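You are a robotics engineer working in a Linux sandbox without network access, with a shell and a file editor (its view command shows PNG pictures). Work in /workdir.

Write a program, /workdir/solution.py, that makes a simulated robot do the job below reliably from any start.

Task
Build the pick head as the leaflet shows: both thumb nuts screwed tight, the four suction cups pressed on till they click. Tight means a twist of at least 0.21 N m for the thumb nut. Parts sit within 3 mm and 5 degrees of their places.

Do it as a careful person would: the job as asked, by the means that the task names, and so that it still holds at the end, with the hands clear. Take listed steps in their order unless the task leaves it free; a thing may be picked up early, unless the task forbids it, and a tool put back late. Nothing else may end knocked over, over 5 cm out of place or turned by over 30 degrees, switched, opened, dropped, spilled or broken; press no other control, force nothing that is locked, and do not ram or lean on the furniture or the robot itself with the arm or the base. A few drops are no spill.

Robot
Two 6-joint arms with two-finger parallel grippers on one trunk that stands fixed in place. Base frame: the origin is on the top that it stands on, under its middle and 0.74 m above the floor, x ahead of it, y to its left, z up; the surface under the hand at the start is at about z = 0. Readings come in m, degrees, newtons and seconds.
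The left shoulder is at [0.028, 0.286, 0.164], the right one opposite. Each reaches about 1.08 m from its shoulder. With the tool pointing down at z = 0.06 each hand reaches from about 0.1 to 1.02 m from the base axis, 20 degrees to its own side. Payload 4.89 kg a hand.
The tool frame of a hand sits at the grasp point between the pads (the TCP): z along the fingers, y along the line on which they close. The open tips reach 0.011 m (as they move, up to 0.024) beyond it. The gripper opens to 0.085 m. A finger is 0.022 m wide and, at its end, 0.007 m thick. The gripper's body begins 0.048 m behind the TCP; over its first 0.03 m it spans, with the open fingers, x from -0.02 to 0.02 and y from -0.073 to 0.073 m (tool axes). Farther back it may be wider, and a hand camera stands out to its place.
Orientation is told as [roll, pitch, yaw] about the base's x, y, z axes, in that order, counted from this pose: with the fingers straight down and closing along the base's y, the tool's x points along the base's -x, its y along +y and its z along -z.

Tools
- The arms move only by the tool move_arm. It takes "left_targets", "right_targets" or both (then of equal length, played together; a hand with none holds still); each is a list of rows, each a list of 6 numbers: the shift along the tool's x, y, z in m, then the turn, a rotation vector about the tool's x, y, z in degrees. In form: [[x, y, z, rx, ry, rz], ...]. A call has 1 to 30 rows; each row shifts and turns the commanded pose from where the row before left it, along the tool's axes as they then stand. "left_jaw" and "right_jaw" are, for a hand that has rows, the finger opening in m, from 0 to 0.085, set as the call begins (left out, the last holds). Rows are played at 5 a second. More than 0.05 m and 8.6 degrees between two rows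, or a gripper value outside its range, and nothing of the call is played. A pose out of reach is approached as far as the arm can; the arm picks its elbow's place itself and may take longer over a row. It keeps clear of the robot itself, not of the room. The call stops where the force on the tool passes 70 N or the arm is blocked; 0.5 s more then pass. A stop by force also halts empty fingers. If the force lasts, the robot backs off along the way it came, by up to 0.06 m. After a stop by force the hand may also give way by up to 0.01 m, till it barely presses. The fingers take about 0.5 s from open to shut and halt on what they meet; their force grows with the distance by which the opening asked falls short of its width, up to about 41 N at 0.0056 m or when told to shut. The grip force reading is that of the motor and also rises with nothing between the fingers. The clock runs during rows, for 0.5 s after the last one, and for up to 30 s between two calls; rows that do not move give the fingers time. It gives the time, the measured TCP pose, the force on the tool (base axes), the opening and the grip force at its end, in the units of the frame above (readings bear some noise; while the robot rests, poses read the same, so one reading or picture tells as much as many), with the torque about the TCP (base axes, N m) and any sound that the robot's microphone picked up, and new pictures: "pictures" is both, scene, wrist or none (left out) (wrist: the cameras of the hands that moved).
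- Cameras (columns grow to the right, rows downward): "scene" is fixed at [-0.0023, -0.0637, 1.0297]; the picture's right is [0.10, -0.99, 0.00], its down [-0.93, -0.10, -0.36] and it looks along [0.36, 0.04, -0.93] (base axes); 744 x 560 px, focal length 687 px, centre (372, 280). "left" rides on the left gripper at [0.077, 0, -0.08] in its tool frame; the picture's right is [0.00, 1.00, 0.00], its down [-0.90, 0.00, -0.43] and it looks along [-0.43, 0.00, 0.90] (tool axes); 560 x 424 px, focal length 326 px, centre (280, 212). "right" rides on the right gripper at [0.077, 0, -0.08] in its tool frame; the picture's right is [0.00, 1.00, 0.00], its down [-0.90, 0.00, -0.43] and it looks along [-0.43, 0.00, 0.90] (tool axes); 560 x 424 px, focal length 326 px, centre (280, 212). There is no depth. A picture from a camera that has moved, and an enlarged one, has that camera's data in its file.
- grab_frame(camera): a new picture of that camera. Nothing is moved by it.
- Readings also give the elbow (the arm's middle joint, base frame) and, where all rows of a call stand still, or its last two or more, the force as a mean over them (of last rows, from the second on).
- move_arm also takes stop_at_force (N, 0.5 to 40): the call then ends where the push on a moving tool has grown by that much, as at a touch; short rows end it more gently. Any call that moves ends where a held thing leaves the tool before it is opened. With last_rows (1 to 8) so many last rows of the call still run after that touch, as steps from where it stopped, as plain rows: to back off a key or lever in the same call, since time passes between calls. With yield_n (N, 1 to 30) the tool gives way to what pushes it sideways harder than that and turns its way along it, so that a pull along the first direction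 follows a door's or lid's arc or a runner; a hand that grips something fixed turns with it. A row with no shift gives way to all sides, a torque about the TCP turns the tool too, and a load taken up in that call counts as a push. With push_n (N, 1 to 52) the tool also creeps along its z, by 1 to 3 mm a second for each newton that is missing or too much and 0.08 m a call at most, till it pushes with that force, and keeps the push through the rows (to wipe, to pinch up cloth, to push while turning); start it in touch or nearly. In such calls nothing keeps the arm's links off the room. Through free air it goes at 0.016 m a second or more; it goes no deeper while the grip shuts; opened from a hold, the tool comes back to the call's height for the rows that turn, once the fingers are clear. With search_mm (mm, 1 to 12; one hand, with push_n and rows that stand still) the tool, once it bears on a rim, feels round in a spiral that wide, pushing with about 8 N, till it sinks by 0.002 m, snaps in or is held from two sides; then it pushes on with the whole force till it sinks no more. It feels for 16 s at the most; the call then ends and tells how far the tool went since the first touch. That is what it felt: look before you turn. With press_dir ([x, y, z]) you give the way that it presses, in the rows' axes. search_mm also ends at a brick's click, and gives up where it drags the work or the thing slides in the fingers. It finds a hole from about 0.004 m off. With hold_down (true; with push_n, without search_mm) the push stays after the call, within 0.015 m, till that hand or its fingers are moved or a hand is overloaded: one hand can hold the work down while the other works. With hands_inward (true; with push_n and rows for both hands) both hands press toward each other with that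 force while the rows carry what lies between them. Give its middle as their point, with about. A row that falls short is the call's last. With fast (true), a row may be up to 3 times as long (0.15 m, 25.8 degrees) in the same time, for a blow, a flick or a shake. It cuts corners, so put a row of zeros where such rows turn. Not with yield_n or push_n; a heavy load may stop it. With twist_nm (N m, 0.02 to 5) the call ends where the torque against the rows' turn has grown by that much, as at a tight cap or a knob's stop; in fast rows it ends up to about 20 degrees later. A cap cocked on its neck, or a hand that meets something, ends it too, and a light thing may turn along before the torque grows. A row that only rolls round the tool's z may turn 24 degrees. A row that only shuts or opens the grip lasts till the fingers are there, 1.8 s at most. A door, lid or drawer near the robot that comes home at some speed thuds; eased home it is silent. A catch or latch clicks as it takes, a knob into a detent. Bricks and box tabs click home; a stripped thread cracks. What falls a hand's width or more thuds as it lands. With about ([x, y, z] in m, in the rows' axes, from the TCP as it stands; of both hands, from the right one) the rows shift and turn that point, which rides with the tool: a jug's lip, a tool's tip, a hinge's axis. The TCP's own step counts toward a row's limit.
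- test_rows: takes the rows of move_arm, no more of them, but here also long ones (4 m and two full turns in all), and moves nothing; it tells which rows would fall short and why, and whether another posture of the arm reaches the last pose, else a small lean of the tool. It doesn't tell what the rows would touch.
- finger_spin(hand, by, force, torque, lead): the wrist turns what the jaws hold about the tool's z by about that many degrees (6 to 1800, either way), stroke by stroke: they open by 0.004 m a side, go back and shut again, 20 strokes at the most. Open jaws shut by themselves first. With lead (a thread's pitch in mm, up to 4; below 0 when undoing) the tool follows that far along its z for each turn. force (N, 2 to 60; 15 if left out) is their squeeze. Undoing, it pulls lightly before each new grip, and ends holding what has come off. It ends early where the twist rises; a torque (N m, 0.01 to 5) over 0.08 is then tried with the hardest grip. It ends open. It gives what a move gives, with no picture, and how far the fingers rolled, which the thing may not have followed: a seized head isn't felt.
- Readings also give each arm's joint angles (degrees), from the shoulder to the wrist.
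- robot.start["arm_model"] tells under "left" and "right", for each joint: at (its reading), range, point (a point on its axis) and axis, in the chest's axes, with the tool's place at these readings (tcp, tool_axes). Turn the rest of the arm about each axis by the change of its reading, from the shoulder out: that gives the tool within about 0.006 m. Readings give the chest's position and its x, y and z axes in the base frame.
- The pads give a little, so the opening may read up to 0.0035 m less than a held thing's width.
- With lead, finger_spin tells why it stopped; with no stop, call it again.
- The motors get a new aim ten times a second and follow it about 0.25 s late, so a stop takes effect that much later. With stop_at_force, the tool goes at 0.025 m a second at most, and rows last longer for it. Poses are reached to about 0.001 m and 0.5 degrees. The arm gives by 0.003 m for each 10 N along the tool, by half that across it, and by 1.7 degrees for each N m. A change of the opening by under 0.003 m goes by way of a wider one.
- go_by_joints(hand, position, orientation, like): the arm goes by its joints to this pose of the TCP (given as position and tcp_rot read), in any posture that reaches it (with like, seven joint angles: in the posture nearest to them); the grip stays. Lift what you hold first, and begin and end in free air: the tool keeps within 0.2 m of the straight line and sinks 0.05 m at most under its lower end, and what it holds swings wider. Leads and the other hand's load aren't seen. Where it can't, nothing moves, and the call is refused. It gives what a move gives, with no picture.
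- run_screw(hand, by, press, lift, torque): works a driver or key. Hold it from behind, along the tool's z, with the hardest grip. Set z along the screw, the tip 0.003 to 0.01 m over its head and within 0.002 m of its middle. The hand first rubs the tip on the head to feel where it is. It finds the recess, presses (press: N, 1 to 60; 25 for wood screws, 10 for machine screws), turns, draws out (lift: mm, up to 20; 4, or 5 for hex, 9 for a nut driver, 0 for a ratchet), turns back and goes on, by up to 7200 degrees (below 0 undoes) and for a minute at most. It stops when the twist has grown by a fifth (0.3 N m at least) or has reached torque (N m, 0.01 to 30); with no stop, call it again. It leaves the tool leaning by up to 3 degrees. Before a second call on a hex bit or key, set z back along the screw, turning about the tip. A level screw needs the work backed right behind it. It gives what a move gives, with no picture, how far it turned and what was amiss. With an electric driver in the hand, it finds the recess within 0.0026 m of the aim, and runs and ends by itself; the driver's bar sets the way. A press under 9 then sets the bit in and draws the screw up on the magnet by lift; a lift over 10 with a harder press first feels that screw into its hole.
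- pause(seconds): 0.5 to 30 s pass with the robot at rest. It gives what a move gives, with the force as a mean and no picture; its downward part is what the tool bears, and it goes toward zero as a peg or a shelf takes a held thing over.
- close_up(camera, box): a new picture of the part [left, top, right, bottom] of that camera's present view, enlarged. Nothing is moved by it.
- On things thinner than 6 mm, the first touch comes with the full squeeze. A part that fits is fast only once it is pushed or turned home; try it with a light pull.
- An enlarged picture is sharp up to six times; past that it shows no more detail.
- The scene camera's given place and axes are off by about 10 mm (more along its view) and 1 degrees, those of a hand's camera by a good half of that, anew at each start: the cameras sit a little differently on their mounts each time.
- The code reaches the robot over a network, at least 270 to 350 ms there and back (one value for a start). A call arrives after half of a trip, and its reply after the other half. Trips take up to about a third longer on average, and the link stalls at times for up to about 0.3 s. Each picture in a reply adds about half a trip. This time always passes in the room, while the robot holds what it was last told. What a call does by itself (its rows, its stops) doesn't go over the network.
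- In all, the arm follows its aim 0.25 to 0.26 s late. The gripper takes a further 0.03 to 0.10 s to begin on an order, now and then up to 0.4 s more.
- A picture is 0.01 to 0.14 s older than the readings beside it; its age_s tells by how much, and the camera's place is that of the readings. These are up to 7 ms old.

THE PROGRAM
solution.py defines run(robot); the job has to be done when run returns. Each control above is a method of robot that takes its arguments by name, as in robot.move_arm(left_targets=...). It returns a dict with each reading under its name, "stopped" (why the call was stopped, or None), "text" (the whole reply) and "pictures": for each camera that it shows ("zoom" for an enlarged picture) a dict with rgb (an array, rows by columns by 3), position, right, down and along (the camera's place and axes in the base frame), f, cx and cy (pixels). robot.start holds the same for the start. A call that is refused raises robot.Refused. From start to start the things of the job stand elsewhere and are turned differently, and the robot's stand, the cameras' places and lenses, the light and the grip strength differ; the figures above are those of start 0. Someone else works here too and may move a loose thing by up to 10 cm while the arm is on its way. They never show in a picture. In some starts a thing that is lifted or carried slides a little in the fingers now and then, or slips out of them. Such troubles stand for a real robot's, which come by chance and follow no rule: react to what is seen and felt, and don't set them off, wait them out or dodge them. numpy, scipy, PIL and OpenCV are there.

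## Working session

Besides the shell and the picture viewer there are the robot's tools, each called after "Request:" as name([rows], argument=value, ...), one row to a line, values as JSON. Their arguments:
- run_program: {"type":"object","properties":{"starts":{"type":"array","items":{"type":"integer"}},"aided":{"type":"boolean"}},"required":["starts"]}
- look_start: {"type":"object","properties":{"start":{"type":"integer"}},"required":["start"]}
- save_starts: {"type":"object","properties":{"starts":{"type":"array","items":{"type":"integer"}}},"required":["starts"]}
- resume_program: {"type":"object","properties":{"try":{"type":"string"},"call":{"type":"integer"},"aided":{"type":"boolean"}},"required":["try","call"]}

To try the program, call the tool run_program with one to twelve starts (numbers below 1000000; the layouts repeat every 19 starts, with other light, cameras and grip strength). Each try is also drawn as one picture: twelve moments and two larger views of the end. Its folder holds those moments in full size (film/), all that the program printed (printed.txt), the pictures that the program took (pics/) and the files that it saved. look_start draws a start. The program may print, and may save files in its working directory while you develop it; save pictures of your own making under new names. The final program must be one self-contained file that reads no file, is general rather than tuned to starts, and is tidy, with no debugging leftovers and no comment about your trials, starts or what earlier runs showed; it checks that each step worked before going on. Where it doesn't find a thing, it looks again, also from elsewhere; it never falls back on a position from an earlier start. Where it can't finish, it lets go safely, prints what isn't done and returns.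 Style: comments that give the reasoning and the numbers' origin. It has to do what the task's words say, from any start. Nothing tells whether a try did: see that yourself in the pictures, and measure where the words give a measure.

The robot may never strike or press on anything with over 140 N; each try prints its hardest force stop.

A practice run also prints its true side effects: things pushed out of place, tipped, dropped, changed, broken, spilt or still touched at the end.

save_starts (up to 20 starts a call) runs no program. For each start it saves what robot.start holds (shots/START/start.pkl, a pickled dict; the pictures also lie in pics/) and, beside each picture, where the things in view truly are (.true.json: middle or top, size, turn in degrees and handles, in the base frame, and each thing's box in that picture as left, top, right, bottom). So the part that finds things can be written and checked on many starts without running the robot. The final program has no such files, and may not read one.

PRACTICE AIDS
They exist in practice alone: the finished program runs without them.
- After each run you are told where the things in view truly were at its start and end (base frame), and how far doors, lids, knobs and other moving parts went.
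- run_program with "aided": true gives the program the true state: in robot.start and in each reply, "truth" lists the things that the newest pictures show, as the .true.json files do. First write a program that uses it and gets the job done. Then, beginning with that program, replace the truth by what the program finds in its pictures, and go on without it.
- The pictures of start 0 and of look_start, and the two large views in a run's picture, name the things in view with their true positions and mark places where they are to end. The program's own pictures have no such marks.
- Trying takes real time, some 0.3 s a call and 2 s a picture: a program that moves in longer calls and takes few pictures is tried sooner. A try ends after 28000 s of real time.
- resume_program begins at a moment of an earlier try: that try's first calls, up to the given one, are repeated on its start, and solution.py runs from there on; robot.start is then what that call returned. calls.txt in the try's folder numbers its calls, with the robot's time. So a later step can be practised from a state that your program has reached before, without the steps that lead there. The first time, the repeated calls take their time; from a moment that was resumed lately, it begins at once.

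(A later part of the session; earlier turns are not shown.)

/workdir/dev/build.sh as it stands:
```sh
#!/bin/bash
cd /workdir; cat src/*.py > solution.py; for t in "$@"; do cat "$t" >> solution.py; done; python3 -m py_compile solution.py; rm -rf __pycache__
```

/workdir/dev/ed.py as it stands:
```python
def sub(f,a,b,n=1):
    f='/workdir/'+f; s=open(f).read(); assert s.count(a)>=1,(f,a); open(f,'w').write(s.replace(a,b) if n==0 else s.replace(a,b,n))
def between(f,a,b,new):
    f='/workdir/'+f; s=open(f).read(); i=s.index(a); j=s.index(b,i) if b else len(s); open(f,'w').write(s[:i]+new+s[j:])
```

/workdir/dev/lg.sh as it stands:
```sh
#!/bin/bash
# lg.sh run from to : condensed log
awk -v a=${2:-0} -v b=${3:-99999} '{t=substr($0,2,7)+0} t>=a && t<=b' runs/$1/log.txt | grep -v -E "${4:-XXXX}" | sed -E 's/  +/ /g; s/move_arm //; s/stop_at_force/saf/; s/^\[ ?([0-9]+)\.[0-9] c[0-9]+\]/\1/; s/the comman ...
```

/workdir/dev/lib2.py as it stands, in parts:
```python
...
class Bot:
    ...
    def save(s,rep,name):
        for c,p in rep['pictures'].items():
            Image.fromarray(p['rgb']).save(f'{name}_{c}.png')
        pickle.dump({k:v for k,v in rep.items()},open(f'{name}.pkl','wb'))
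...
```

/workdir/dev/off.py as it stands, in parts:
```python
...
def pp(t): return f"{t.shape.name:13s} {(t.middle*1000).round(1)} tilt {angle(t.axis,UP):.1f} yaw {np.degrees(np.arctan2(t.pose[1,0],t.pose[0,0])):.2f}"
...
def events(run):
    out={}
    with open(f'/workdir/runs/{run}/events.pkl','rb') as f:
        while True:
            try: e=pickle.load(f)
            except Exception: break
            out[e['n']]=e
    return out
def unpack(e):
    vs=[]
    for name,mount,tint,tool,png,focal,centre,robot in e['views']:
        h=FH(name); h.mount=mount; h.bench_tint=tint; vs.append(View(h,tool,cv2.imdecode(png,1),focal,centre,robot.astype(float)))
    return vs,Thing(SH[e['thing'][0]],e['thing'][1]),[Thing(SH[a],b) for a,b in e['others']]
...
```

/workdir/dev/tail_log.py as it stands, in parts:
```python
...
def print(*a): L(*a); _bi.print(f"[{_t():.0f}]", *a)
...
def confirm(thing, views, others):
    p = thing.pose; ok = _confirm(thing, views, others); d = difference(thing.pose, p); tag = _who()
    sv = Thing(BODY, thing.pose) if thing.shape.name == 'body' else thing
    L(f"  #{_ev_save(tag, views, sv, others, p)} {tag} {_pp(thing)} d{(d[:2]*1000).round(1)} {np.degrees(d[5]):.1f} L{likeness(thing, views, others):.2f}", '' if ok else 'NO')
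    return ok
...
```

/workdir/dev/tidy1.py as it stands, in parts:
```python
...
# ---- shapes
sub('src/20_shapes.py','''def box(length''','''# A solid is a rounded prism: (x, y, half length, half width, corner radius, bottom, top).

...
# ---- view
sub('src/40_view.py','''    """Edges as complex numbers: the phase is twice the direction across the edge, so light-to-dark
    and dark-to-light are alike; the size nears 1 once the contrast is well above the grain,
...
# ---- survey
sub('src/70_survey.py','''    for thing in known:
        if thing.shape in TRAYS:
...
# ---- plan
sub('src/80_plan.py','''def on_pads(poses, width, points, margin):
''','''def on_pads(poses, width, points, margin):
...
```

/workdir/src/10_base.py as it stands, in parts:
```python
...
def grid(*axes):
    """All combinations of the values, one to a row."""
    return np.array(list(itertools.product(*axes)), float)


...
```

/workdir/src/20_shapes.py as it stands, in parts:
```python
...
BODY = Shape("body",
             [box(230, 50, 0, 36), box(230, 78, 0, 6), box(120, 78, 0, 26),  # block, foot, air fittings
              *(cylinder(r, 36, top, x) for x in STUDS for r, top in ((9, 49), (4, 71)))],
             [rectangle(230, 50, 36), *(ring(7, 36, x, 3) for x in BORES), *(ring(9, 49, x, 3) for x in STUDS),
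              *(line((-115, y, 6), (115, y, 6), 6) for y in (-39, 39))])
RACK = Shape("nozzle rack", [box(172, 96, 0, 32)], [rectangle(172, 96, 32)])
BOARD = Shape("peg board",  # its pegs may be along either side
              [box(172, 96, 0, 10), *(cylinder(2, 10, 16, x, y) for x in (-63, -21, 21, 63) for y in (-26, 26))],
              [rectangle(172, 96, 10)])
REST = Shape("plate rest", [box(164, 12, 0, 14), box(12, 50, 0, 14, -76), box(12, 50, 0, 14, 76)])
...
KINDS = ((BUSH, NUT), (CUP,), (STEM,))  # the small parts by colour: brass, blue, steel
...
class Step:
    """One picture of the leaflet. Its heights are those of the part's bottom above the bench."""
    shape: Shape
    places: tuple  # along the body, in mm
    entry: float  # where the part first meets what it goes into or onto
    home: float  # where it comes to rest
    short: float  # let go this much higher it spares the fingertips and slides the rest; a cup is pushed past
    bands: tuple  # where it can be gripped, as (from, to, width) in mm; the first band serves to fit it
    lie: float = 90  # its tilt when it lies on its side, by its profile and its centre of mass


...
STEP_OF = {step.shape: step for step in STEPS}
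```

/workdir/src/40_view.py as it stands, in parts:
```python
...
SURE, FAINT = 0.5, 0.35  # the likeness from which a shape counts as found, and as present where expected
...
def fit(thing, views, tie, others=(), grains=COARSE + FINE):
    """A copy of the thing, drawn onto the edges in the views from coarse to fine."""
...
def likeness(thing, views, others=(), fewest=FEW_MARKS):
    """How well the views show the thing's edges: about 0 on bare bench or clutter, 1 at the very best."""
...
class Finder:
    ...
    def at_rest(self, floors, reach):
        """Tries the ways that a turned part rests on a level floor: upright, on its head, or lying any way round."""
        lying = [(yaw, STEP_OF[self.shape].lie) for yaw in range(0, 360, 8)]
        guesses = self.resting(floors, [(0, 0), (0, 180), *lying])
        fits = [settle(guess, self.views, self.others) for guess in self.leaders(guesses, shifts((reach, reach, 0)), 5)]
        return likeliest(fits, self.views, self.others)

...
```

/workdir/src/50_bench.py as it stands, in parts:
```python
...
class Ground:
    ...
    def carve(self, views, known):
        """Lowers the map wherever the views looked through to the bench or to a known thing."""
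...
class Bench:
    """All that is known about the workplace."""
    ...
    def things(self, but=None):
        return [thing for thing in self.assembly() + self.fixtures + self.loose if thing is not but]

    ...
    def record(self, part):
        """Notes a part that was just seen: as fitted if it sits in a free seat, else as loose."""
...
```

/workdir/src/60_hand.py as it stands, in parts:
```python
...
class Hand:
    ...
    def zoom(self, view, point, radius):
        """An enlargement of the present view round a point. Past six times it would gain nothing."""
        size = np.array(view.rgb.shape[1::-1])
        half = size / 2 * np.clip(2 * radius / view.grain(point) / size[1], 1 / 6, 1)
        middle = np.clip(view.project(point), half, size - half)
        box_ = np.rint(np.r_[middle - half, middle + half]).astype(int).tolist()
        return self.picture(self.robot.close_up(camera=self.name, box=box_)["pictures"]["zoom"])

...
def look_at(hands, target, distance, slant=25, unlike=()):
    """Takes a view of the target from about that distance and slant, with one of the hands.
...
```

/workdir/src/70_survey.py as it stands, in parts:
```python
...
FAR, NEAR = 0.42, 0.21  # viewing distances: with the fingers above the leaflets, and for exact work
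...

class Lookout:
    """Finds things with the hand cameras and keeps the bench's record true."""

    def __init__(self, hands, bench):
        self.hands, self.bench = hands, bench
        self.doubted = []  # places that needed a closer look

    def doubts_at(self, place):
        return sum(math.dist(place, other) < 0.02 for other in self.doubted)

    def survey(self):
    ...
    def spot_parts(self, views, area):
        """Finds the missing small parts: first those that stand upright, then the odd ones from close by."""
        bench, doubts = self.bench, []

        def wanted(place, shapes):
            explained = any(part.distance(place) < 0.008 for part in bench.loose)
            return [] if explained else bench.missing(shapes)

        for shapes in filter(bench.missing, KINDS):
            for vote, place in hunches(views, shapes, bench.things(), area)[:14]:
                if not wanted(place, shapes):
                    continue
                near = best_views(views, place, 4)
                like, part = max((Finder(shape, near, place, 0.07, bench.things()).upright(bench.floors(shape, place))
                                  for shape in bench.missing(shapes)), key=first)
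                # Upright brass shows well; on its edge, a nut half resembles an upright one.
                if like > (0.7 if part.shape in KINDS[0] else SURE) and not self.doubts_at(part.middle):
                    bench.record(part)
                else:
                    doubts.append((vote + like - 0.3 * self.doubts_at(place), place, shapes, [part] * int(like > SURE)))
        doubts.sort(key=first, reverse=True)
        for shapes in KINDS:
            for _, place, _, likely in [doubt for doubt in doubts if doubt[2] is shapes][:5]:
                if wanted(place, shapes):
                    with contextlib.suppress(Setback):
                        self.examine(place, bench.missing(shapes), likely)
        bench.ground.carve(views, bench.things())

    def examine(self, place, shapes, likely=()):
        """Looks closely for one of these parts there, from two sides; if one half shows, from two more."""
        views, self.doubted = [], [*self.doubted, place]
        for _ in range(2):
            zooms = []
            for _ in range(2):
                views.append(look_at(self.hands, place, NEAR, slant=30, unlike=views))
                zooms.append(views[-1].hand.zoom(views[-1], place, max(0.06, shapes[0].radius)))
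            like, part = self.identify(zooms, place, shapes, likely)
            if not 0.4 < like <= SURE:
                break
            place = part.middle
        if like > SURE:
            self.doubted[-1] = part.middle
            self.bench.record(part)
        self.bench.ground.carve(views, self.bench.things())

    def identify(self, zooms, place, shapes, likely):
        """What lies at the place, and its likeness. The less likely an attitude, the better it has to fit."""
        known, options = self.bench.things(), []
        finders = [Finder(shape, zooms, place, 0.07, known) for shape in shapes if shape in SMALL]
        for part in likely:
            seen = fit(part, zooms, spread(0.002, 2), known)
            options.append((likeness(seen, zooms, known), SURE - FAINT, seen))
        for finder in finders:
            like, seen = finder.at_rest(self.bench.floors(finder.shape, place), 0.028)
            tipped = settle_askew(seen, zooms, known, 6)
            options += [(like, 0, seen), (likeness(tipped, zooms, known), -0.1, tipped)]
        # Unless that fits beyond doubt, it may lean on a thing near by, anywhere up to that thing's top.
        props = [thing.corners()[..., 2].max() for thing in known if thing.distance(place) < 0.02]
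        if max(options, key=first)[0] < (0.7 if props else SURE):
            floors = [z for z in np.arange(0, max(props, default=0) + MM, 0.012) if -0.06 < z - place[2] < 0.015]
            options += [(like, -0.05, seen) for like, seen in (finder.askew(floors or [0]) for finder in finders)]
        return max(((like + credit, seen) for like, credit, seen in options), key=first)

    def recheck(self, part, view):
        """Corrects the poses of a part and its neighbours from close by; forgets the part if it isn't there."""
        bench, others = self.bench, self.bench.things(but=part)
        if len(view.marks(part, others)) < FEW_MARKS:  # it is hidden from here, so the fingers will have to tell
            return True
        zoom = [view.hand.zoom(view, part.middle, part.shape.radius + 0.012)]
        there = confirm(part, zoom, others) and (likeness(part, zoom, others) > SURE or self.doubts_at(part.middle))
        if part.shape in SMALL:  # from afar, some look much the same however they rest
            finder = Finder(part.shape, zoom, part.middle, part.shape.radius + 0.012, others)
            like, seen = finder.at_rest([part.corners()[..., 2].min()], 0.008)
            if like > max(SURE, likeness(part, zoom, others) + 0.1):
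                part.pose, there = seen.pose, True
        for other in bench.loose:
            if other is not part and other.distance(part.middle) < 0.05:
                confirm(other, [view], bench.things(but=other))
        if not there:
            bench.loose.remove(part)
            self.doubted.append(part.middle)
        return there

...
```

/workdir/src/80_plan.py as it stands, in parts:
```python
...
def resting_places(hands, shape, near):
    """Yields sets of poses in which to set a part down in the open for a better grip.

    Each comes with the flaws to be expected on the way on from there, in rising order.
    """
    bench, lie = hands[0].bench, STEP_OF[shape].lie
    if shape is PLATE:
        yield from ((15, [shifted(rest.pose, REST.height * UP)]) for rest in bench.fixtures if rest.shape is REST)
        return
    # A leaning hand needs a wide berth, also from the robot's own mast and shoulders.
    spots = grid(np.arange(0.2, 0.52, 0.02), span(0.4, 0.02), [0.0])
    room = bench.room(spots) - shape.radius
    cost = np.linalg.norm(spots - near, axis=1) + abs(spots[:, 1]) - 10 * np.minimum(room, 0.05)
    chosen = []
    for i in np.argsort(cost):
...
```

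```bash
cd /workdir/dev && cat ev.py | head -30; cat t48.py; OMP_NUM_THREADS=1 timeout 200 python3 ev.py 300 4 026_start75 49 50 55 56 45 2>&1 | tail -3
```

```text
from off import *
ims=[]; size=int(sys.argv[1]); cols=int(sys.argv[2])
for a in sys.argv[3:]:
    if '_' in a: E=events(a); continue
    e=E[int(a.rstrip('r'))]; vs,t,o=unpack(e)
    for v in vs:
        im=overlay(v,t,o,size,marks=a[-1]!='r'); cv2.putText(im,a,(4,16),0,.55,(0,255,255),1); ims.append(im)
mont(ims,cols)
from off import *
E=events(sys.argv[1])
for n in map(int,sys.argv[2:]):
    e=E[n]; vs,t,oth=unpack(e); t0=time.time()
    B=Bench([]); B.body=[o for o in oth if o.shape is BODY][0]; B.fixtures=[o for o in oth if o.shape in(RACK,BOARD,REST)]; B.loose=[o for o in oth if o.shape in STEP_OF]
    like,x=Lookout([],B).identify(vs,e['start'],[t.shape],[t]); print(n,pp(x),round(like,2),round(time.time()-t0,1))
```

View /workdir/pics/m.png

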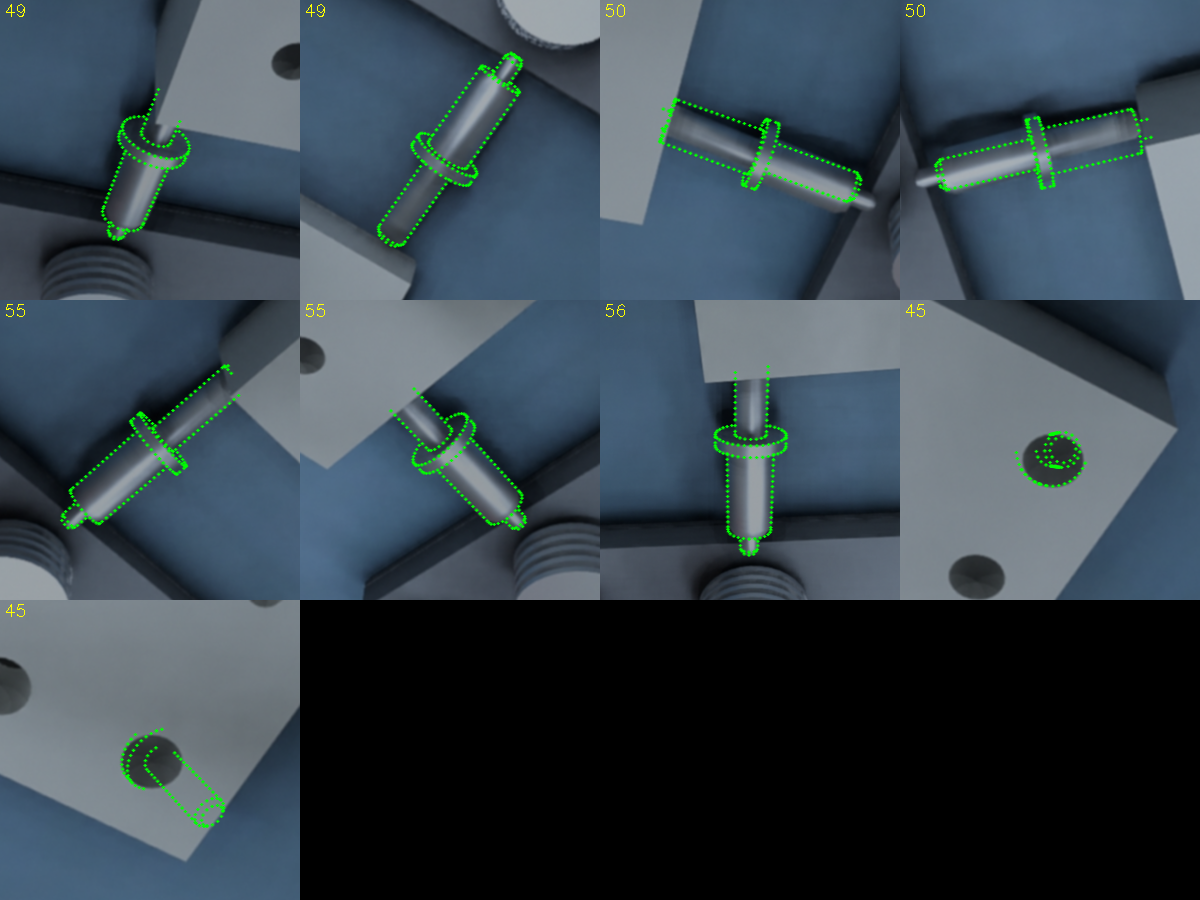

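```bash
cd /workdir && W=110 dev/lg.sh 026_start75 0 260 'finger_spin|track_body|saf|stop_at|_jaw|insert|spot (bush|cup|nut)' | grep -E "search|spot s" | head -20; echo; grep -h " search " runs/02[0-6]_*/log.txt | awk '{print $(NF-5)=="search"?$(NF-4):"", $NF}' >/dev/null; grep -H " search " runs/02[0-6]_*/log.txt | sed -E 's/runs\/(.*)\/log.txt.*#([0-9]+) search ([a-z]+) .* t([0-9.]+) L([0-9.-]+)/\5 \3 t\4 \1 \2/' | sort -n | awk '$1>0.3 && $1<0.6' | tr '\n' ';'; echo; cat dev/t34.py
```

```text
147 spot stem [130.9 96.6 29.3] t0.0 L0.50
183 #3 search cup [ 172.7 -428.9 8.9] t0.0 L0.72
199 #4 search stem [379.5 153. 29.2] t0.0 L0.61
208 #5 search stem [150. 288. 29.2] t0.0 L0.66
218 #6 search stem [340.4 355.4 8.4] t103.3 L0.41
233 #7 search stem [337.1 332.1 8.8] t98.0 L0.40
247 #8 search stem [280.1 -62.4 30. ] t152.3 L0.31

0.31 stem t152.3 026_start75 8;0.36 stem t98.0 026_start75 9;0.40 stem t98.0 026_start75 7;0.41 stem t103.3 026_start75 6;0.43 stem t98.0 026_start75 50;0.45 stem t103.7 023_start37 4;0.47 stem t77.9 026_start75 49;0.52 nut t0.4 020_start73 57;0.54 nut t0.6 020_start73 55;0.54 nut t0.9 020_start73 51;0.54 nut t3.5 020_start73 3;0.54 stem t78.1 026_start75 55;0.55 nut t1.7 020_start73 53;0.56 stem t78.0 023_start37 5;0.57 nut t1.5 021_start73 3;0.57 stem t0.0 024_start29 3;0.58 stem t0.0 024_start28 3;0.58 stem t98.0 026_start80 3;0.59 stem t0.0 021_start30 5;0.59 stem t0.0 025_start32 3;0.59 stem t0.0 025_start32 4;
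from off import *
cases=pickle.load(open('cases.pkl','rb')); lab=pickle.load(open('lab.pkl','rb'))
sel=[int(a) for a in sys.argv[1:]] or lab; t0=time.time()
for i in sel:
    place,pose=lab[i]
    vs,t,oth=unpack(cases[i][2]); shape=t.shape
    B=Bench([]); B.body=[o for o in oth if o.shape is BODY][0]; B.fixtures=[o for o in oth if o.shape in(RACK,BOARD,REST)]; B.loose=[o for o in oth if o.shape in STEP_OF]
    x=Lookout([],B).identify(vs,place,[shape],())
    if pose is None: s=f'n{x[0]:.2f}'
    else: r=Thing(shape,pose); s=('+' if math.dist(r.middle,x[1].middle)<.0015 and angle(r.axis,x[1].axis)<4 else '-')+f'{x[0]:.2f}'
    print(i,shape.name[-4:].strip(),s,end=' | ',flush=True)
print(time.time()-t0)
```

```bash
cd /workdir/dev && cat > t51.py <<'E'
from off import *
# t51 RUN n[+m] ... : identify on the joined views of events
E=events(sys.argv[1])
for a in sys.argv[2:]:
    ns=list(map(int,a.split('+'))); vs=[]
    for n in ns: v,t,oth=unpack(E[n]); vs+=v
    t0=time.time()
    B=Bench([]); B.body=[o for o in oth if o.shape is BODY][0]; B.fixtures=[o for o in oth if o.shape in(RACK,BOARD,REST)]; B.loose=[o for o in oth if o.shape in STEP_OF]
    like,x=Lookout([],B).identify(vs,E[ns[-1]]['start'],[t.shape],[]); print(a,(E[ns[-1]]['start']*1000).round(),pp(x),round(like,2),round(likeness(x,vs,B.things()),2),round(time.time()-t0,1))
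E
python3 - <<'E'
from ed import *
sub('src/20_shapes.py','''    lie: float = 90  # its tilt when it lies on its side, by its profile and its centre of mass''','''    lies: tuple = (90,)  # its tilts when it lies on its side, by its profile; the first is the one it prefers''')
sub('src/20_shapes.py','lie=78)','lies=(78,))')
sub('src/20_shapes.py','lie=98)','lies=(98, 78))')
sub('src/20_shapes.py','lie=86)','lies=(86,))')
sub('src/40_view.py','''        lying = [(yaw, STEP_OF[self.shape].lie) for yaw in range(0, 360, 8)]
''','''        lying = grid(range(0, 360, 8), STEP_OF[self.shape].lies)
''')
sub('src/80_plan.py','STEP_OF[shape].lie\n','STEP_OF[shape].lies[0]\n')
E
grep -n "\.lie\b" ../src/*.py *.py | cut -c1-80; export OMP_NUM_THREADS=1; (timeout 500 python3 t51.py 026_start75 6 7 6+7 49 50 49+50 55 8 9 & timeout 500 python3 t51.py 023_start37 4 5 4+5; wait)
```

```text
t31.py:13:    g=[resting(shape,np.r_[place[:2],0],yaw,tilt) for tilt,yaws in((0,
4 [342. 367.   8.] nozzle stem   [341.4 360.4   9.8] tilt 78.0 yaw 86.24 0.65 0.65 1.8
5 [341. 355.   8.] nozzle stem   [340.9 361.    9.8] tilt 78.0 yaw 86.10 0.59 0.59 1.7
4+5 [341. 355.   8.] nozzle stem   [341.2 360.6   9.8] tilt 78.0 yaw 86.01 0.54 0.54 2.9
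6 [342. 361.   8.] nozzle stem   [341.1 360.6   9.8] tilt 78.0 yaw 85.79 0.55 0.55 2.0
7 [340. 355.   8.] nozzle stem   [337.1 332.1   8.8] tilt 98.0 yaw -94.94 0.4 0.4 9.8
6+7 [340. 355.   8.] nozzle stem   [341.2 360.8   9.8] tilt 78.0 yaw 85.58 0.5 0.5 3.2
49 [342. 367.   8.] nozzle stem   [341.  361.2   8.7] tilt 79.0 yaw 83.39 0.43 0.53 1.3
50 [341. 361.   9.] nozzle stem   [340.9 361.2   9.8] tilt 78.0 yaw 85.62 0.52 0.52 1.7
49+50 [341. 361.   9.] nozzle stem   [341.1 361.3   9.8] tilt 78.0 yaw 85.46 0.48 0.48 3.2
55 [342. 373.   8.] nozzle stem   [340.9 360.7   9.8] tilt 78.0 yaw 85.78 0.57 0.57 1.6
8 [279. -62.  40.] nozzle stem   [280.1 -62.4  30. ] tilt 152.3 yaw 148.43 0.31 0.36 18.8
9 [279. -98.  40.] nozzle stem   [ 255.8 -101.    24.1] tilt 92.2 yaw 88.29 0.28 0.33 21.2
```

```bash
cd /workdir/dev && python3 - <<'E'
from ed import *
between('src/70_survey.py','''    def examine(self''','''    def identify(self''','''    def examine(self, place, shapes, likely=()):
        """Looks closely for one of these parts there, from two sides; if one half shows, from two more."""
        views, zooms = [], []
        self.doubted.append(place)
        for enough in (SURE, SURE - 0.05):  # four views agree by chance less well than two
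            for _ in range(2):
                views.append(look_at(self.hands, place, NEAR, slant=30, unlike=views))
                zooms.append(views[-1].hand.zoom(views[-1], place, max(0.06, shapes[0].radius)))
            like, part = self.identify(zooms, place, shapes, likely)
            if like > enough:
                self.doubted[-1] = part.middle
                self.bench.record(part)
                break
            if like < FAINT:
                self.vacant.append(place)
                break
            place = (place + part.middle) / 2
        self.bench.ground.carve(views, self.bench.things())

''')
sub('src/70_survey.py','''        """What lies at the place, and its likeness. The less likely an attitude, the better it has to fit."""''',
'''        """What lies at the place, as (likeness, part). The less likely an attitude, the better it has to fit."""''')
sub('src/70_survey.py','''        return max(((like + credit, seen) for like, credit, seen in options), key=first)''',
'''        like, credit, seen = max(options, key=lambda option: option[0] + option[1])
        return like + max(credit, 0), seen''')
sub('src/70_survey.py','''        self.doubted = []  # places that needed a closer look

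    def doubts_at(self, place):
        return sum(math.dist(place, other) < 0.02 for other in self.doubted)
''','''        self.doubted = []  # places that needed a closer look
        self.vacant = []  # places where that showed nothing
''')
sub('src/70_survey.py','''class Lookout:''','''def times_at(place, places):
    """How often the place is among these, give or take a part's size."""
    return sum(math.dist(place, other) < 0.02 for other in places)


class Lookout:''')
sub('src/70_survey.py','''                if like > (0.7 if part.shape in KINDS[0] else SURE) and not self.doubts_at(part.middle):
                    bench.record(part)
                else:
                    doubts.append((vote + like - 0.3 * self.doubts_at(place), place, shapes, [part] * int(like > SURE)))
''','''                if like > (0.7 if part.shape in KINDS[0] else SURE) and not times_at(part.middle, self.doubted):
                    bench.record(part)
                else:
                    promise = vote + like - 0.3 * times_at(place, self.vacant)
                    doubts.append((promise, place, shapes, [part] if like > SURE else []))
''')
sub('src/70_survey.py','''if doubt[2] is shapes][:5]:''','''if doubt[2] is shapes][:7]:  # the rack's holes are four''')
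sub('src/70_survey.py','''        there = confirm(part, zoom, others) and (likeness(part, zoom, others) > SURE or self.doubts_at(part.middle))
''','''        examined = times_at(part.middle, self.doubted) > 0  # else it has only been seen from afar
        there = confirm(part, zoom, others) and (examined or likeness(part, zoom, others) > SURE)
''')
E
cd ..; awk 'length>120 {print FILENAME":"FNR": "length}' src/*.py; grep -n "doubts_at" src/*.py dev/tail*.py; cd dev; export OMP_NUM_THREADS=1; timeout 560 python3 t34.py | tail -5
```

```text
src/70_survey.py:200: 122
0 stem +0.58 | 1 bush +0.88 | 2 bush +0.85 | 3 stem +0.69 | 4 stem +0.68 | 5 stem n0.32 | 6 stem n0.30 | 7 stem n0.33 | 8 stem +0.63 | 9 stem +0.69 | 10 stem +0.64 | 11 stem n0.38 | 12 stem n0.36 | 13 stem +0.65 | 14 stem +0.59 | 15 bush +0.76 | 16 bush +0.91 | 27 stem n0.37 | 28 stem +0.59 | 29 stem +0.39 | 30 stem +0.61 | 31 stem +0.40 | 32 stem n0.33 | 33 stem +0.59 | 34 stem n0.46 | 35 stem n0.40 | 36 stem +0.57 | 37 stem n0.42 | 38 stem n0.40 | 39 stem +0.60 | 40 stem +0.64 | 41 stem +0.65 | 42 bush +0.89 | 43 stem +0.60 | 44 bush +0.70 | 45 bush +0.65 | 46 bush +0.77 | 47 bush +0.77 | 48 bush +0.88 | 49 bush +0.80 | 50 stem +0.56 | 51 stem +0.61 | 52 stem +0.58 | 53 stem +0.54 | 54 nut +0.58 | 55 cup +0.73 | 56 cup +0.72 | 57 cup +0.62 | 58 cup +0.74 | 59 cup n0.17 | 60 cup -0.37 | 61 cup +0.70 | 62 cup +0.69 | 63 stem +0.67 | 64 bush n0.29 | 65 bush +0.80 | 66 bush +0.82 | 67 bush +0.76 | 68 bush n0.24 | 69 bush +0.72 | 70 bush +0.81 | 71 stem +0.60 | 72 stem +0.57 | 73 stem +0.59 | 74 stem n0.39 | 75 stem n0.29 | 76 stem n0.28 | 77 stem n0.32 | 78 stem +0.58 | 79 stem n0.30 | 80 stem n0.39 | 81 stem n0.38 | 82 stem n0.37 | 83 stem +0.59 | 329.440771818161
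```

```bash
cd /workdir/dev && python3 - <<'E'
from ed import *
sub('src/70_survey.py','''        for shapes in KINDS:
            for _, place, _, likely in [doubt for doubt in doubts if doubt[2] is shapes][:7]:  # the rack's holes are four
''','''        for shapes in KINDS:  # up to seven of each, as the rack's four holes look like stems from afar
            for _, place, _, likely in [doubt for doubt in doubts if doubt[2] is shapes][:7]:
''')
E
cat tail_drop.py; cd ..; dev/build.sh dev/tail_log.py dev/tail_drop.py
```

```text
# ---- dev only: practise the recovery by letting each part go once
_rng = np.random.default_rng(); _pick = Job.pick
_P = {BUSH: .25, STEM: .4, PLATE: .7, NUT: .7, CUP: 1}
def _pk2(self, part, targets, stance):
    _pick(self, part, targets, stance); h = self.hand; key = (part.shape.name, len(self.bench.fitted))
    if not h.load: return
    if key in _S.setdefault('dropped', set()) or _rng.random() > _P[part.shape]: _S['dropped'].add(key); return
    _S['dropped'].add(key)
    if _rng.random() < 0.5 and (s := plan_place(h, targets)):
        path = h.route(h.linkage.inverse(s.hover)[0], h.opening)
        if path is not None: h.follow(path[:_rng.integers(1, len(path) + 1)])
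    h.move(nudged(h.aim, np.r_[0, 0, 0, _rng.normal(0, 0.02 if part.shape is PLATE else 0.13, 2), 0]))
    ld = h.load; h.load = None
    h.play([shifted(h.aim, np.r_[_rng.normal(0, .008, 2), 0.005])], h.width + 0.008, fast=True); h.set_jaw(0); h.load = ld
    raise Setback(f'DROP {part.shape.name}')
Job.pick = _pk2
Job.slack_nuts = lambda self: []
def print(*a):
    L(*a)
    if 'DROP' not in a[0]: _bi.print(f"[{_t():.0f}]", *a)
```

Request:
run_program(starts=[56,64,67,71], aided=true)

```text
start 56: the program ran to its end; ended at 1352 s after 578 calls; force stops 0; side effects: none; picture: runs/027_start56/film.png
truly, at the start (base frame, m): guide bush middle [0.22, 0.115, 0.014], turned -166.0 degrees; nozzle stem middle [0.341, 0.361, 0.01], turned 34.0 degrees; guide bush middle [0.199, -0.054, 0.014], turned 113.0 degrees; nozzle stem middle [0.13, 0.096, 0.029], turned -105.0 degrees; guide bush middle [0.346, -0.101, 0.014], turned -68.0 degrees; nozzle stem middle [0.38, 0.153, 0.029], turned -78.0 degrees; guide bush middle [0.435, 0.196, 0.014], turned 123.0 degrees; nozzle stem middle [0.15, 0.288, 0.029], turned 53.0 degrees; keeper plate middle [0.434, -0.029, 0.018], turned -104.0 degrees; suction cup middle [0.147, -0.192, 0.009], turned 83.0 degrees; suction cup middle [0.157, -0.138, 0.009], turned 21.0 degrees; suction cup middle [0.34, -0.443, 0.009], turned -94.0 degrees; thumb nut middle [0.431, -0.222, 0.007], turned -58.0 degrees; thumb nut middle [0.373, -0.247, 0.007], turned -79.0 degrees; leaflet middle [0.616, -0.036, 0.133], turned -86.0 degrees; plate rest middle [0.434, -0.029, 0.007], turned -104.0 degrees
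truly, at the end (base frame, m): nozzle stem middle [0.28, 0.01, 0.049], turned -131.0 degrees; keeper plate middle [0.28, -0.045, 0.053], turned -91.0 degrees; suction cup middle [0.279, -0.099, 0.081], turned 116.0 degrees; suction cup middle [0.28, -0.026, 0.081], turned 173.0 degrees; suction cup middle [0.28, 0.01, 0.081], turned 158.0 degrees; suction cup middle [0.279, -0.063, 0.081], turned 3.0 degrees; thumb nut middle [0.279, -0.145, 0.071], turned -7.0 degrees; thumb nut middle [0.28, 0.055, 0.071], turned -152.0 degrees
[652] setback: the thumb nut has left the fingers
[888] setback: the suction cup has left the fingers
[977] setback: the fingers didn't get the suction cup
[1169] setback: the suction cup didn't go in
[1198] setback: the suction cup didn't go in
[1352] the pick head is built
[1352] fitted 15 real 2033 cpu 272 calls 578

start 64: the program ran to its end; ended at 1977 s after 861 calls; force stops 0; side effects: none; picture: runs/027_start64/film.png
truly, at the start (base frame, m): guide bush middle [0.211, 0.261, 0.014], turned 16.0 degrees; nozzle stem middle [0.172, 0.204, 0.029], turned -16.0 degrees; guide bush middle [0.229, 0.123, 0.014], turned -117.0 degrees; nozzle stem middle [0.381, 0.245, 0.029], turned 130.0 degrees; guide bush middle [0.336, 0.302, 0.014], turned 73.0 degrees; nozzle stem middle [0.453, 0.205, 0.029], turned 112.0 degrees; guide bush middle [0.354, 0.096, 0.014], turned -20.0 degrees; nozzle stem middle [0.378, 0.35, 0.029], turned -47.0 degrees; keeper plate middle [0.433, -0.063, 0.018], turned -94.0 degrees; suction cup middle [0.205, -0.131, 0.009], turned 170.0 degrees; suction cup middle [0.23, -0.413, 0.009], turned -72.0 degrees; suction cup middle [0.325, -0.42, 0.009], turned 105.0 degrees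; suction cup middle [0.236, -0.314, 0.008], turned 101.0 degrees; thumb nut middle [0.391, -0.29, 0.007], turned -24.0 degrees; thumb nut middle [0.268, -0.366, 0.017], turned -83.0 degrees; leaflet middle [0.609, -0.127, 0.133], turned -93.0 degrees
truly, at the end (base frame, m): keeper plate middle [0.28, -0.045, 0.053], turned -90.0 degrees; suction cup middle [0.28, -0.027, 0.081], turned -131.0 degrees; suction cup middle [0.28, -0.063, 0.081], turned -25.0 degrees; suction cup middle [0.28, -0.099, 0.081], turned 115.0 degrees; suction cup middle [0.28, 0.009, 0.081], turned 114.0 degrees; thumb nut middle [0.28, 0.055, 0.071], turned 18.0 degrees; thumb nut middle [0.279, -0.145, 0.071], turned -111.0 degrees
[522] setback: a nozzle stem isn't where it was
[1612] setback: the suction cup didn't go in
[1641] setback: the suction cup didn't go in
[1671] setback: the suction cup didn't go in
[1976] the pick head is built
[1976] fitted 15 real 3151 cpu 367 calls 861

start 67: the program ran to its end; ended at 1773 s after 783 calls; force stops 0; side effects: none; picture: runs/027_start67/film.png
truly, at the start (base frame, m): guide bush middle [0.369, 0.214, 0.014], turned -52.0 degrees; nozzle stem middle [0.48, 0.193, 0.029], turned -177.0 degrees; guide bush middle [0.399, 0.149, 0.014], turned 83.0 degrees; nozzle stem middle [0.142, 0.216, 0.029], turned 143.0 degrees; guide bush middle [0.22, 0.193, 0.014], turned 27.0 degrees; nozzle stem middle [0.352, 0.121, 0.008], turned 104.0 degrees; guide bush middle [0.453, 0.242, 0.014], turned -12.0 degrees; nozzle stem middle [0.203, -0.015, 0.029], turned -121.0 degrees; keeper plate middle [0.4, 0.005, 0.018], turned -90.0 degrees; suction cup middle [0.442, 0.0, 0.009], turned -115.0 degrees;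 suction cup middle [0.351, 0.063, 0.009], turned 176.0 degrees; suction cup middle [0.107, -0.14, 0.009], turned -9.0 degrees; suction cup middle [0.319, -0.395, 0.009], turned 81.0 degrees; thumb nut middle [0.396, -0.179, 0.007], turned 136.0 degrees; thumb nut middle [0.098, -0.083, 0.007], turned 66.0 degrees; leaflet middle [0.59, -0.059, 0.133], turned -96.0 degrees
truly, at the end (base frame, m): nozzle stem middle [0.279, 0.059, 0.049], turned 141.0 degrees; nozzle stem middle [0.28, 0.024, 0.049], turned -8.0 degrees; keeper plate middle [0.28, 0.005, 0.053], turned -90.0 degrees; suction cup middle [0.279, -0.013, 0.081], turned -149.0 degrees; suction cup middle [0.28, -0.049, 0.081], turned 107.0 degrees; suction cup middle [0.28, 0.024, 0.081], turned 73.0 degrees; suction cup middle [0.279, 0.059, 0.081], turned 27.0 degrees; thumb nut middle [0.28, -0.095, 0.071], turned 107.0 degrees; thumb nut middle [0.28, 0.105, 0.071], turned 3.0 degrees
[1773] the pick head is built
[1773] fitted 15 real 2661 cpu 300 calls 783

start 71: the program ran to its end; ended at 1184 s after 513 calls; force stops 0; side effects: none; picture: runs/027_start71/film.png
truly, at the start (base frame, m): guide bush middle [0.285, 0.361, 0.014], turned -14.0 degrees; nozzle stem middle [0.42, 0.306, 0.029], turned -2.0 degrees; guide bush middle [0.38, 0.319, 0.014], turned -4.0 degrees; nozzle stem middle [0.131, -0.021, 0.029], turned 65.0 degrees; guide bush middle [0.359, -0.061, 0.014], turned 8.0 degrees; nozzle stem middle [0.376, 0.147, 0.029], turned 91.0 degrees; guide bush middle [0.404, 0.224, 0.014], turned -117.0 degrees; nozzle stem middle [0.181, 0.273, 0.029], turned -32.0 degrees; keeper plate middle [0.41, -0.063, 0.018], turned -95.0 degrees; suction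 cup middle [0.198, -0.343, 0.009], turned -178.0 degrees; suction cup middle [0.172, 0.016, 0.009], turned 22.0 degrees; suction cup middle [0.443, -0.218, 0.009], turned -30.0 degrees; suction cup middle [0.201, -0.07, 0.009], turned 135.0 degrees; thumb nut middle [0.114, 0.066, 0.007], turned 171.0 degrees; thumb nut middle [0.431, -0.297, 0.007], turned -34.0 degrees; leaflet middle [0.582, 0.056, 0.133], turned -96.0 degrees
truly, at the end (base frame, m): guide bush middle [0.28, -0.013, 0.032], turned -157.0 degrees; nozzle stem middle [0.28, 0.059, 0.049], turned -135.0 degrees; guide bush middle [0.28, 0.023, 0.032], turned -60.0 degrees; nozzle stem middle [0.28, -0.049, 0.049], turned 60.0 degrees; guide bush middle [0.28, -0.049, 0.032], turned -3.0 degrees; nozzle stem middle [0.28, -0.012, 0.049], turned 2.0 degrees; guide bush middle [0.28, 0.059, 0.032], turned 162.0 degrees; nozzle stem middle [0.28, 0.023, 0.049], turned -43.0 degrees; keeper plate middle [0.188, 0.022, 0.004], turned -70.0 degrees; suction cup middle [0.198, -0.343, 0.009], turned -178.0 degrees; suction cup middle [0.156, 0.016, 0.008], turned 82.0 degrees; suction cup middle [0.443, -0.218, 0.009], turned -30.0 degrees; suction cup middle [0.196, -0.072, 0.009], turned 141.0 degrees; thumb nut middle [0.114, 0.066, 0.007], turned 171.0 degrees; thumb nut middle [0.431, -0.297, 0.007], turned -34.0 degrees
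[729] setback: there is no room to grip a keeper plate
[752] setback: there is no room to grip a keeper plate
[777] setback: there is no room to grip a keeper plate
[800] setback: there is no room to grip a keeper plate
[822] setback: there is no room to grip a keeper plate
[844] setback: there is no room to grip a keeper plate
[866] setback: there is no room to grip a keeper plate
[888] setback: there is no room to grip a keeper plate
[910] setback: there is no room to grip a keeper plate
[931] setback: there is no room to grip a keeper plate
[953] setback: there is no room to grip a keeper plate
[975] setback: there is no room to grip a keeper plate
[996] setback: there is no room to grip a keeper plate
[1019] setback: there is no room to grip a keeper plate
[1041] setback: there is no room to grip a keeper plate
[1063] setback: there is no room to grip a keeper plate
[1085] setback: there is no room to grip a keeper plate
[1107] setback: there is no room to grip a keeper plate
[1130] setback: there is no room to grip a keeper plate
[1152] setback: there is no room to grip a keeper plate
[1174] setback: there is no room to grip a keeper plate
[1174] stopped: GiveUp('too many setbacks')
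[1183] not done: 1 x keeper plate to fit, 2 x thumb nut to fit, 4 x suction cup to fit
[1183] fitted 8 real 1632 cpu 240 calls 513
```

```bash
cd /workdir; W=130 dev/lg.sh 027_start71 560 760 'finger_spin|track_body|saf|stop_at|_jaw|insert|spot_parts|recover' | tail -32; ls runs/027_start71/*.pkl | tr '\n' ' ' | sed 's/runs\/027_start71\///g'; python3 -c "
from PIL import Image
im=Image.open('runs/027_start71/film.png'); im.crop((180,660,520,900)).resize((1020,720),Image.LANCZOS).save('pics/m.png')"
```

```text
586 #51 search stem [200.2 239.5 8.7] t98.0 L0.76
586 record stem [200.2 239.5 8.7] t98.0 err [ 0.2 0.5 -0.3] true tilt 98
586 pick stem [200.2 239.5 8.7] t98.0 right [224. 226. 28.] lean38 jaw16 f45 w12 gf18
594 #52 _rck/recheck stem [200. 239.5 8.7] t98.0 d[-0.2 -0. ] 0.1 L0.61 
609 #53 load stem [280. -12. 118.] t0.4 d[-0. -0. 0.] 0.0 L0.60
619 #56 seat stem [280.3 -12.4 49.4] t0.1 L0.59 
619 record stem [280.3 -12.4 49.4] t0.1 err [0.3 0.6 0.4] true tilt 0
619 pick stem [328.6 79.7 8.8] t98.0 right [336. 94. 32.] lean17 jaw15 f26 w8 gf18
628 #57 _rck/recheck stem [328.9 79.3 8.8] t98.0 d[ 0.2 -0.4] 0.1 L0.69 
640 set_down
644 #58 load stem [401.3 121.2 76.1] t98.0 d[0. 0. 0.] 0.0 L-0.14
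653 examine [401. 120. 11.]
659 #59 search stem [401.2 120.6 8.2] t97.5 L0.78
659 record stem [401.2 120.6 8.2] t97.5 err [0.2 0.6 0.2] true tilt 98
659 pick stem [401.2 120.6 8.2] t97.5 right [401. 96. 26.] lean53 jaw24 f41 w12 gf22
668 #60 _rck/recheck stem [401. 120.9 8.2] t97.5 d[-0.2 0.3] 0.0 L0.58 
683 #61 load stem [280.2 25.2 119.4] t0.2 d[ 0. 0. -0.] 0.0 L0.45
693 #64 seat stem [280.1 24.1 49.5] t0.2 L0.52 
693 record stem [280.1 24.1 49.5] t0.2 err [0.1 1.1 0.5] true tilt 0
693 pick plate [409.8 -63. 18.2] t0.2 right [410. -63. 32.] lean0 jaw42 f0 w30 gf0
698 #65 _rck/recheck plate [410.3 -63.1 18.2] t0.2 d[ 0.5 -0.1] 0.1 L0.98 
713 setback: DROP keeper plate
716 review [269. -3. 123.]
728 record plate [187.6 22.6 3.5] t0.1 err [-0.4 0.6 -0.5] true tilt 0
728 setback: there is no room to grip a keeper plate
734 review [188. 23. 4.]
752 #68 review cup [172.1 15.8 8.9] t0.0 d[0. 0.] 0.0 L-0.13 NO
752 #69 review plate [187.5 22.2 3.5] t0.1 d[-0.1 -0.4] 0.0 L0.97 
752 spot cup [157.1 15.6 8.9] t0.0 L0.52
752 record cup [157.1 15.6 8.9] t0.0 err [ 1.1 -0.4 0.9] true tilt 86
752 setback: there is no room to grip a keeper plate
759 review [187. 22. 4.]
events.pkl state1018.pkl state1041.pkl state1063.pkl state1085.pkl state1107.pkl state1129.pkl state1152.pkl state325.pkl state419.pkl state713.pkl state728.pkl state752.pkl state777.pkl state800.pkl state822.pkl state844.pkl state865.pkl state887.pkl state909.pkl state931.pkl state953.pkl state974.pkl state996.pkl 
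```

View /workdir/pics/m.png

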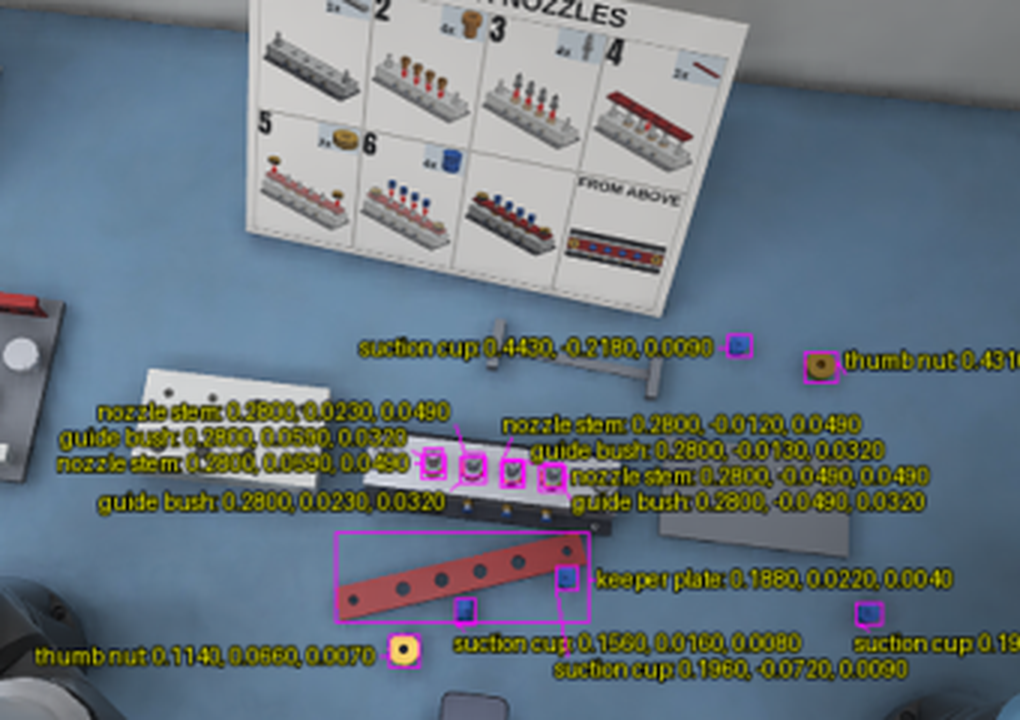

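```bash
cd /workdir/dev && grep -n "def fromstate" -A22 off.py
```

```text
64:def fromstate(run,t):
65-    import os
66-    d=pickle.load(open(f'/workdir/runs/{run}/state{t}.pkl','rb')); n=int(run.split('start')[1])%19
67-    class Rb: Refused=Exception
68-    r=Rb(); r.start=pickle.load(open(f'/workdir/shots/{n}/start.pkl','rb')); J=Job(r); B=J.bench; J.hands[0].readings.update(d['readings'])
69-    for h in J.hands: h.aim=h.pose
70-    T=[[Thing(SH[a],b) for a,b in ts] for ts in d['things']]; B.body=T[0][0]; B.fixtures,B.loose,B.fitted=T[1:]; L_=np.r_[0,Ground.LEVELS]; B.ground.height=L_[abs(d['h'][...,None]-L_).argmin(-1)]; B.ground.measure()
71-    return J
72-def setq(h,q):
73-    h.readings[h.name+'_joint angles']=np.insert(np.degrees(q),2,0); h.aim=h.linkage.forward(q)
```

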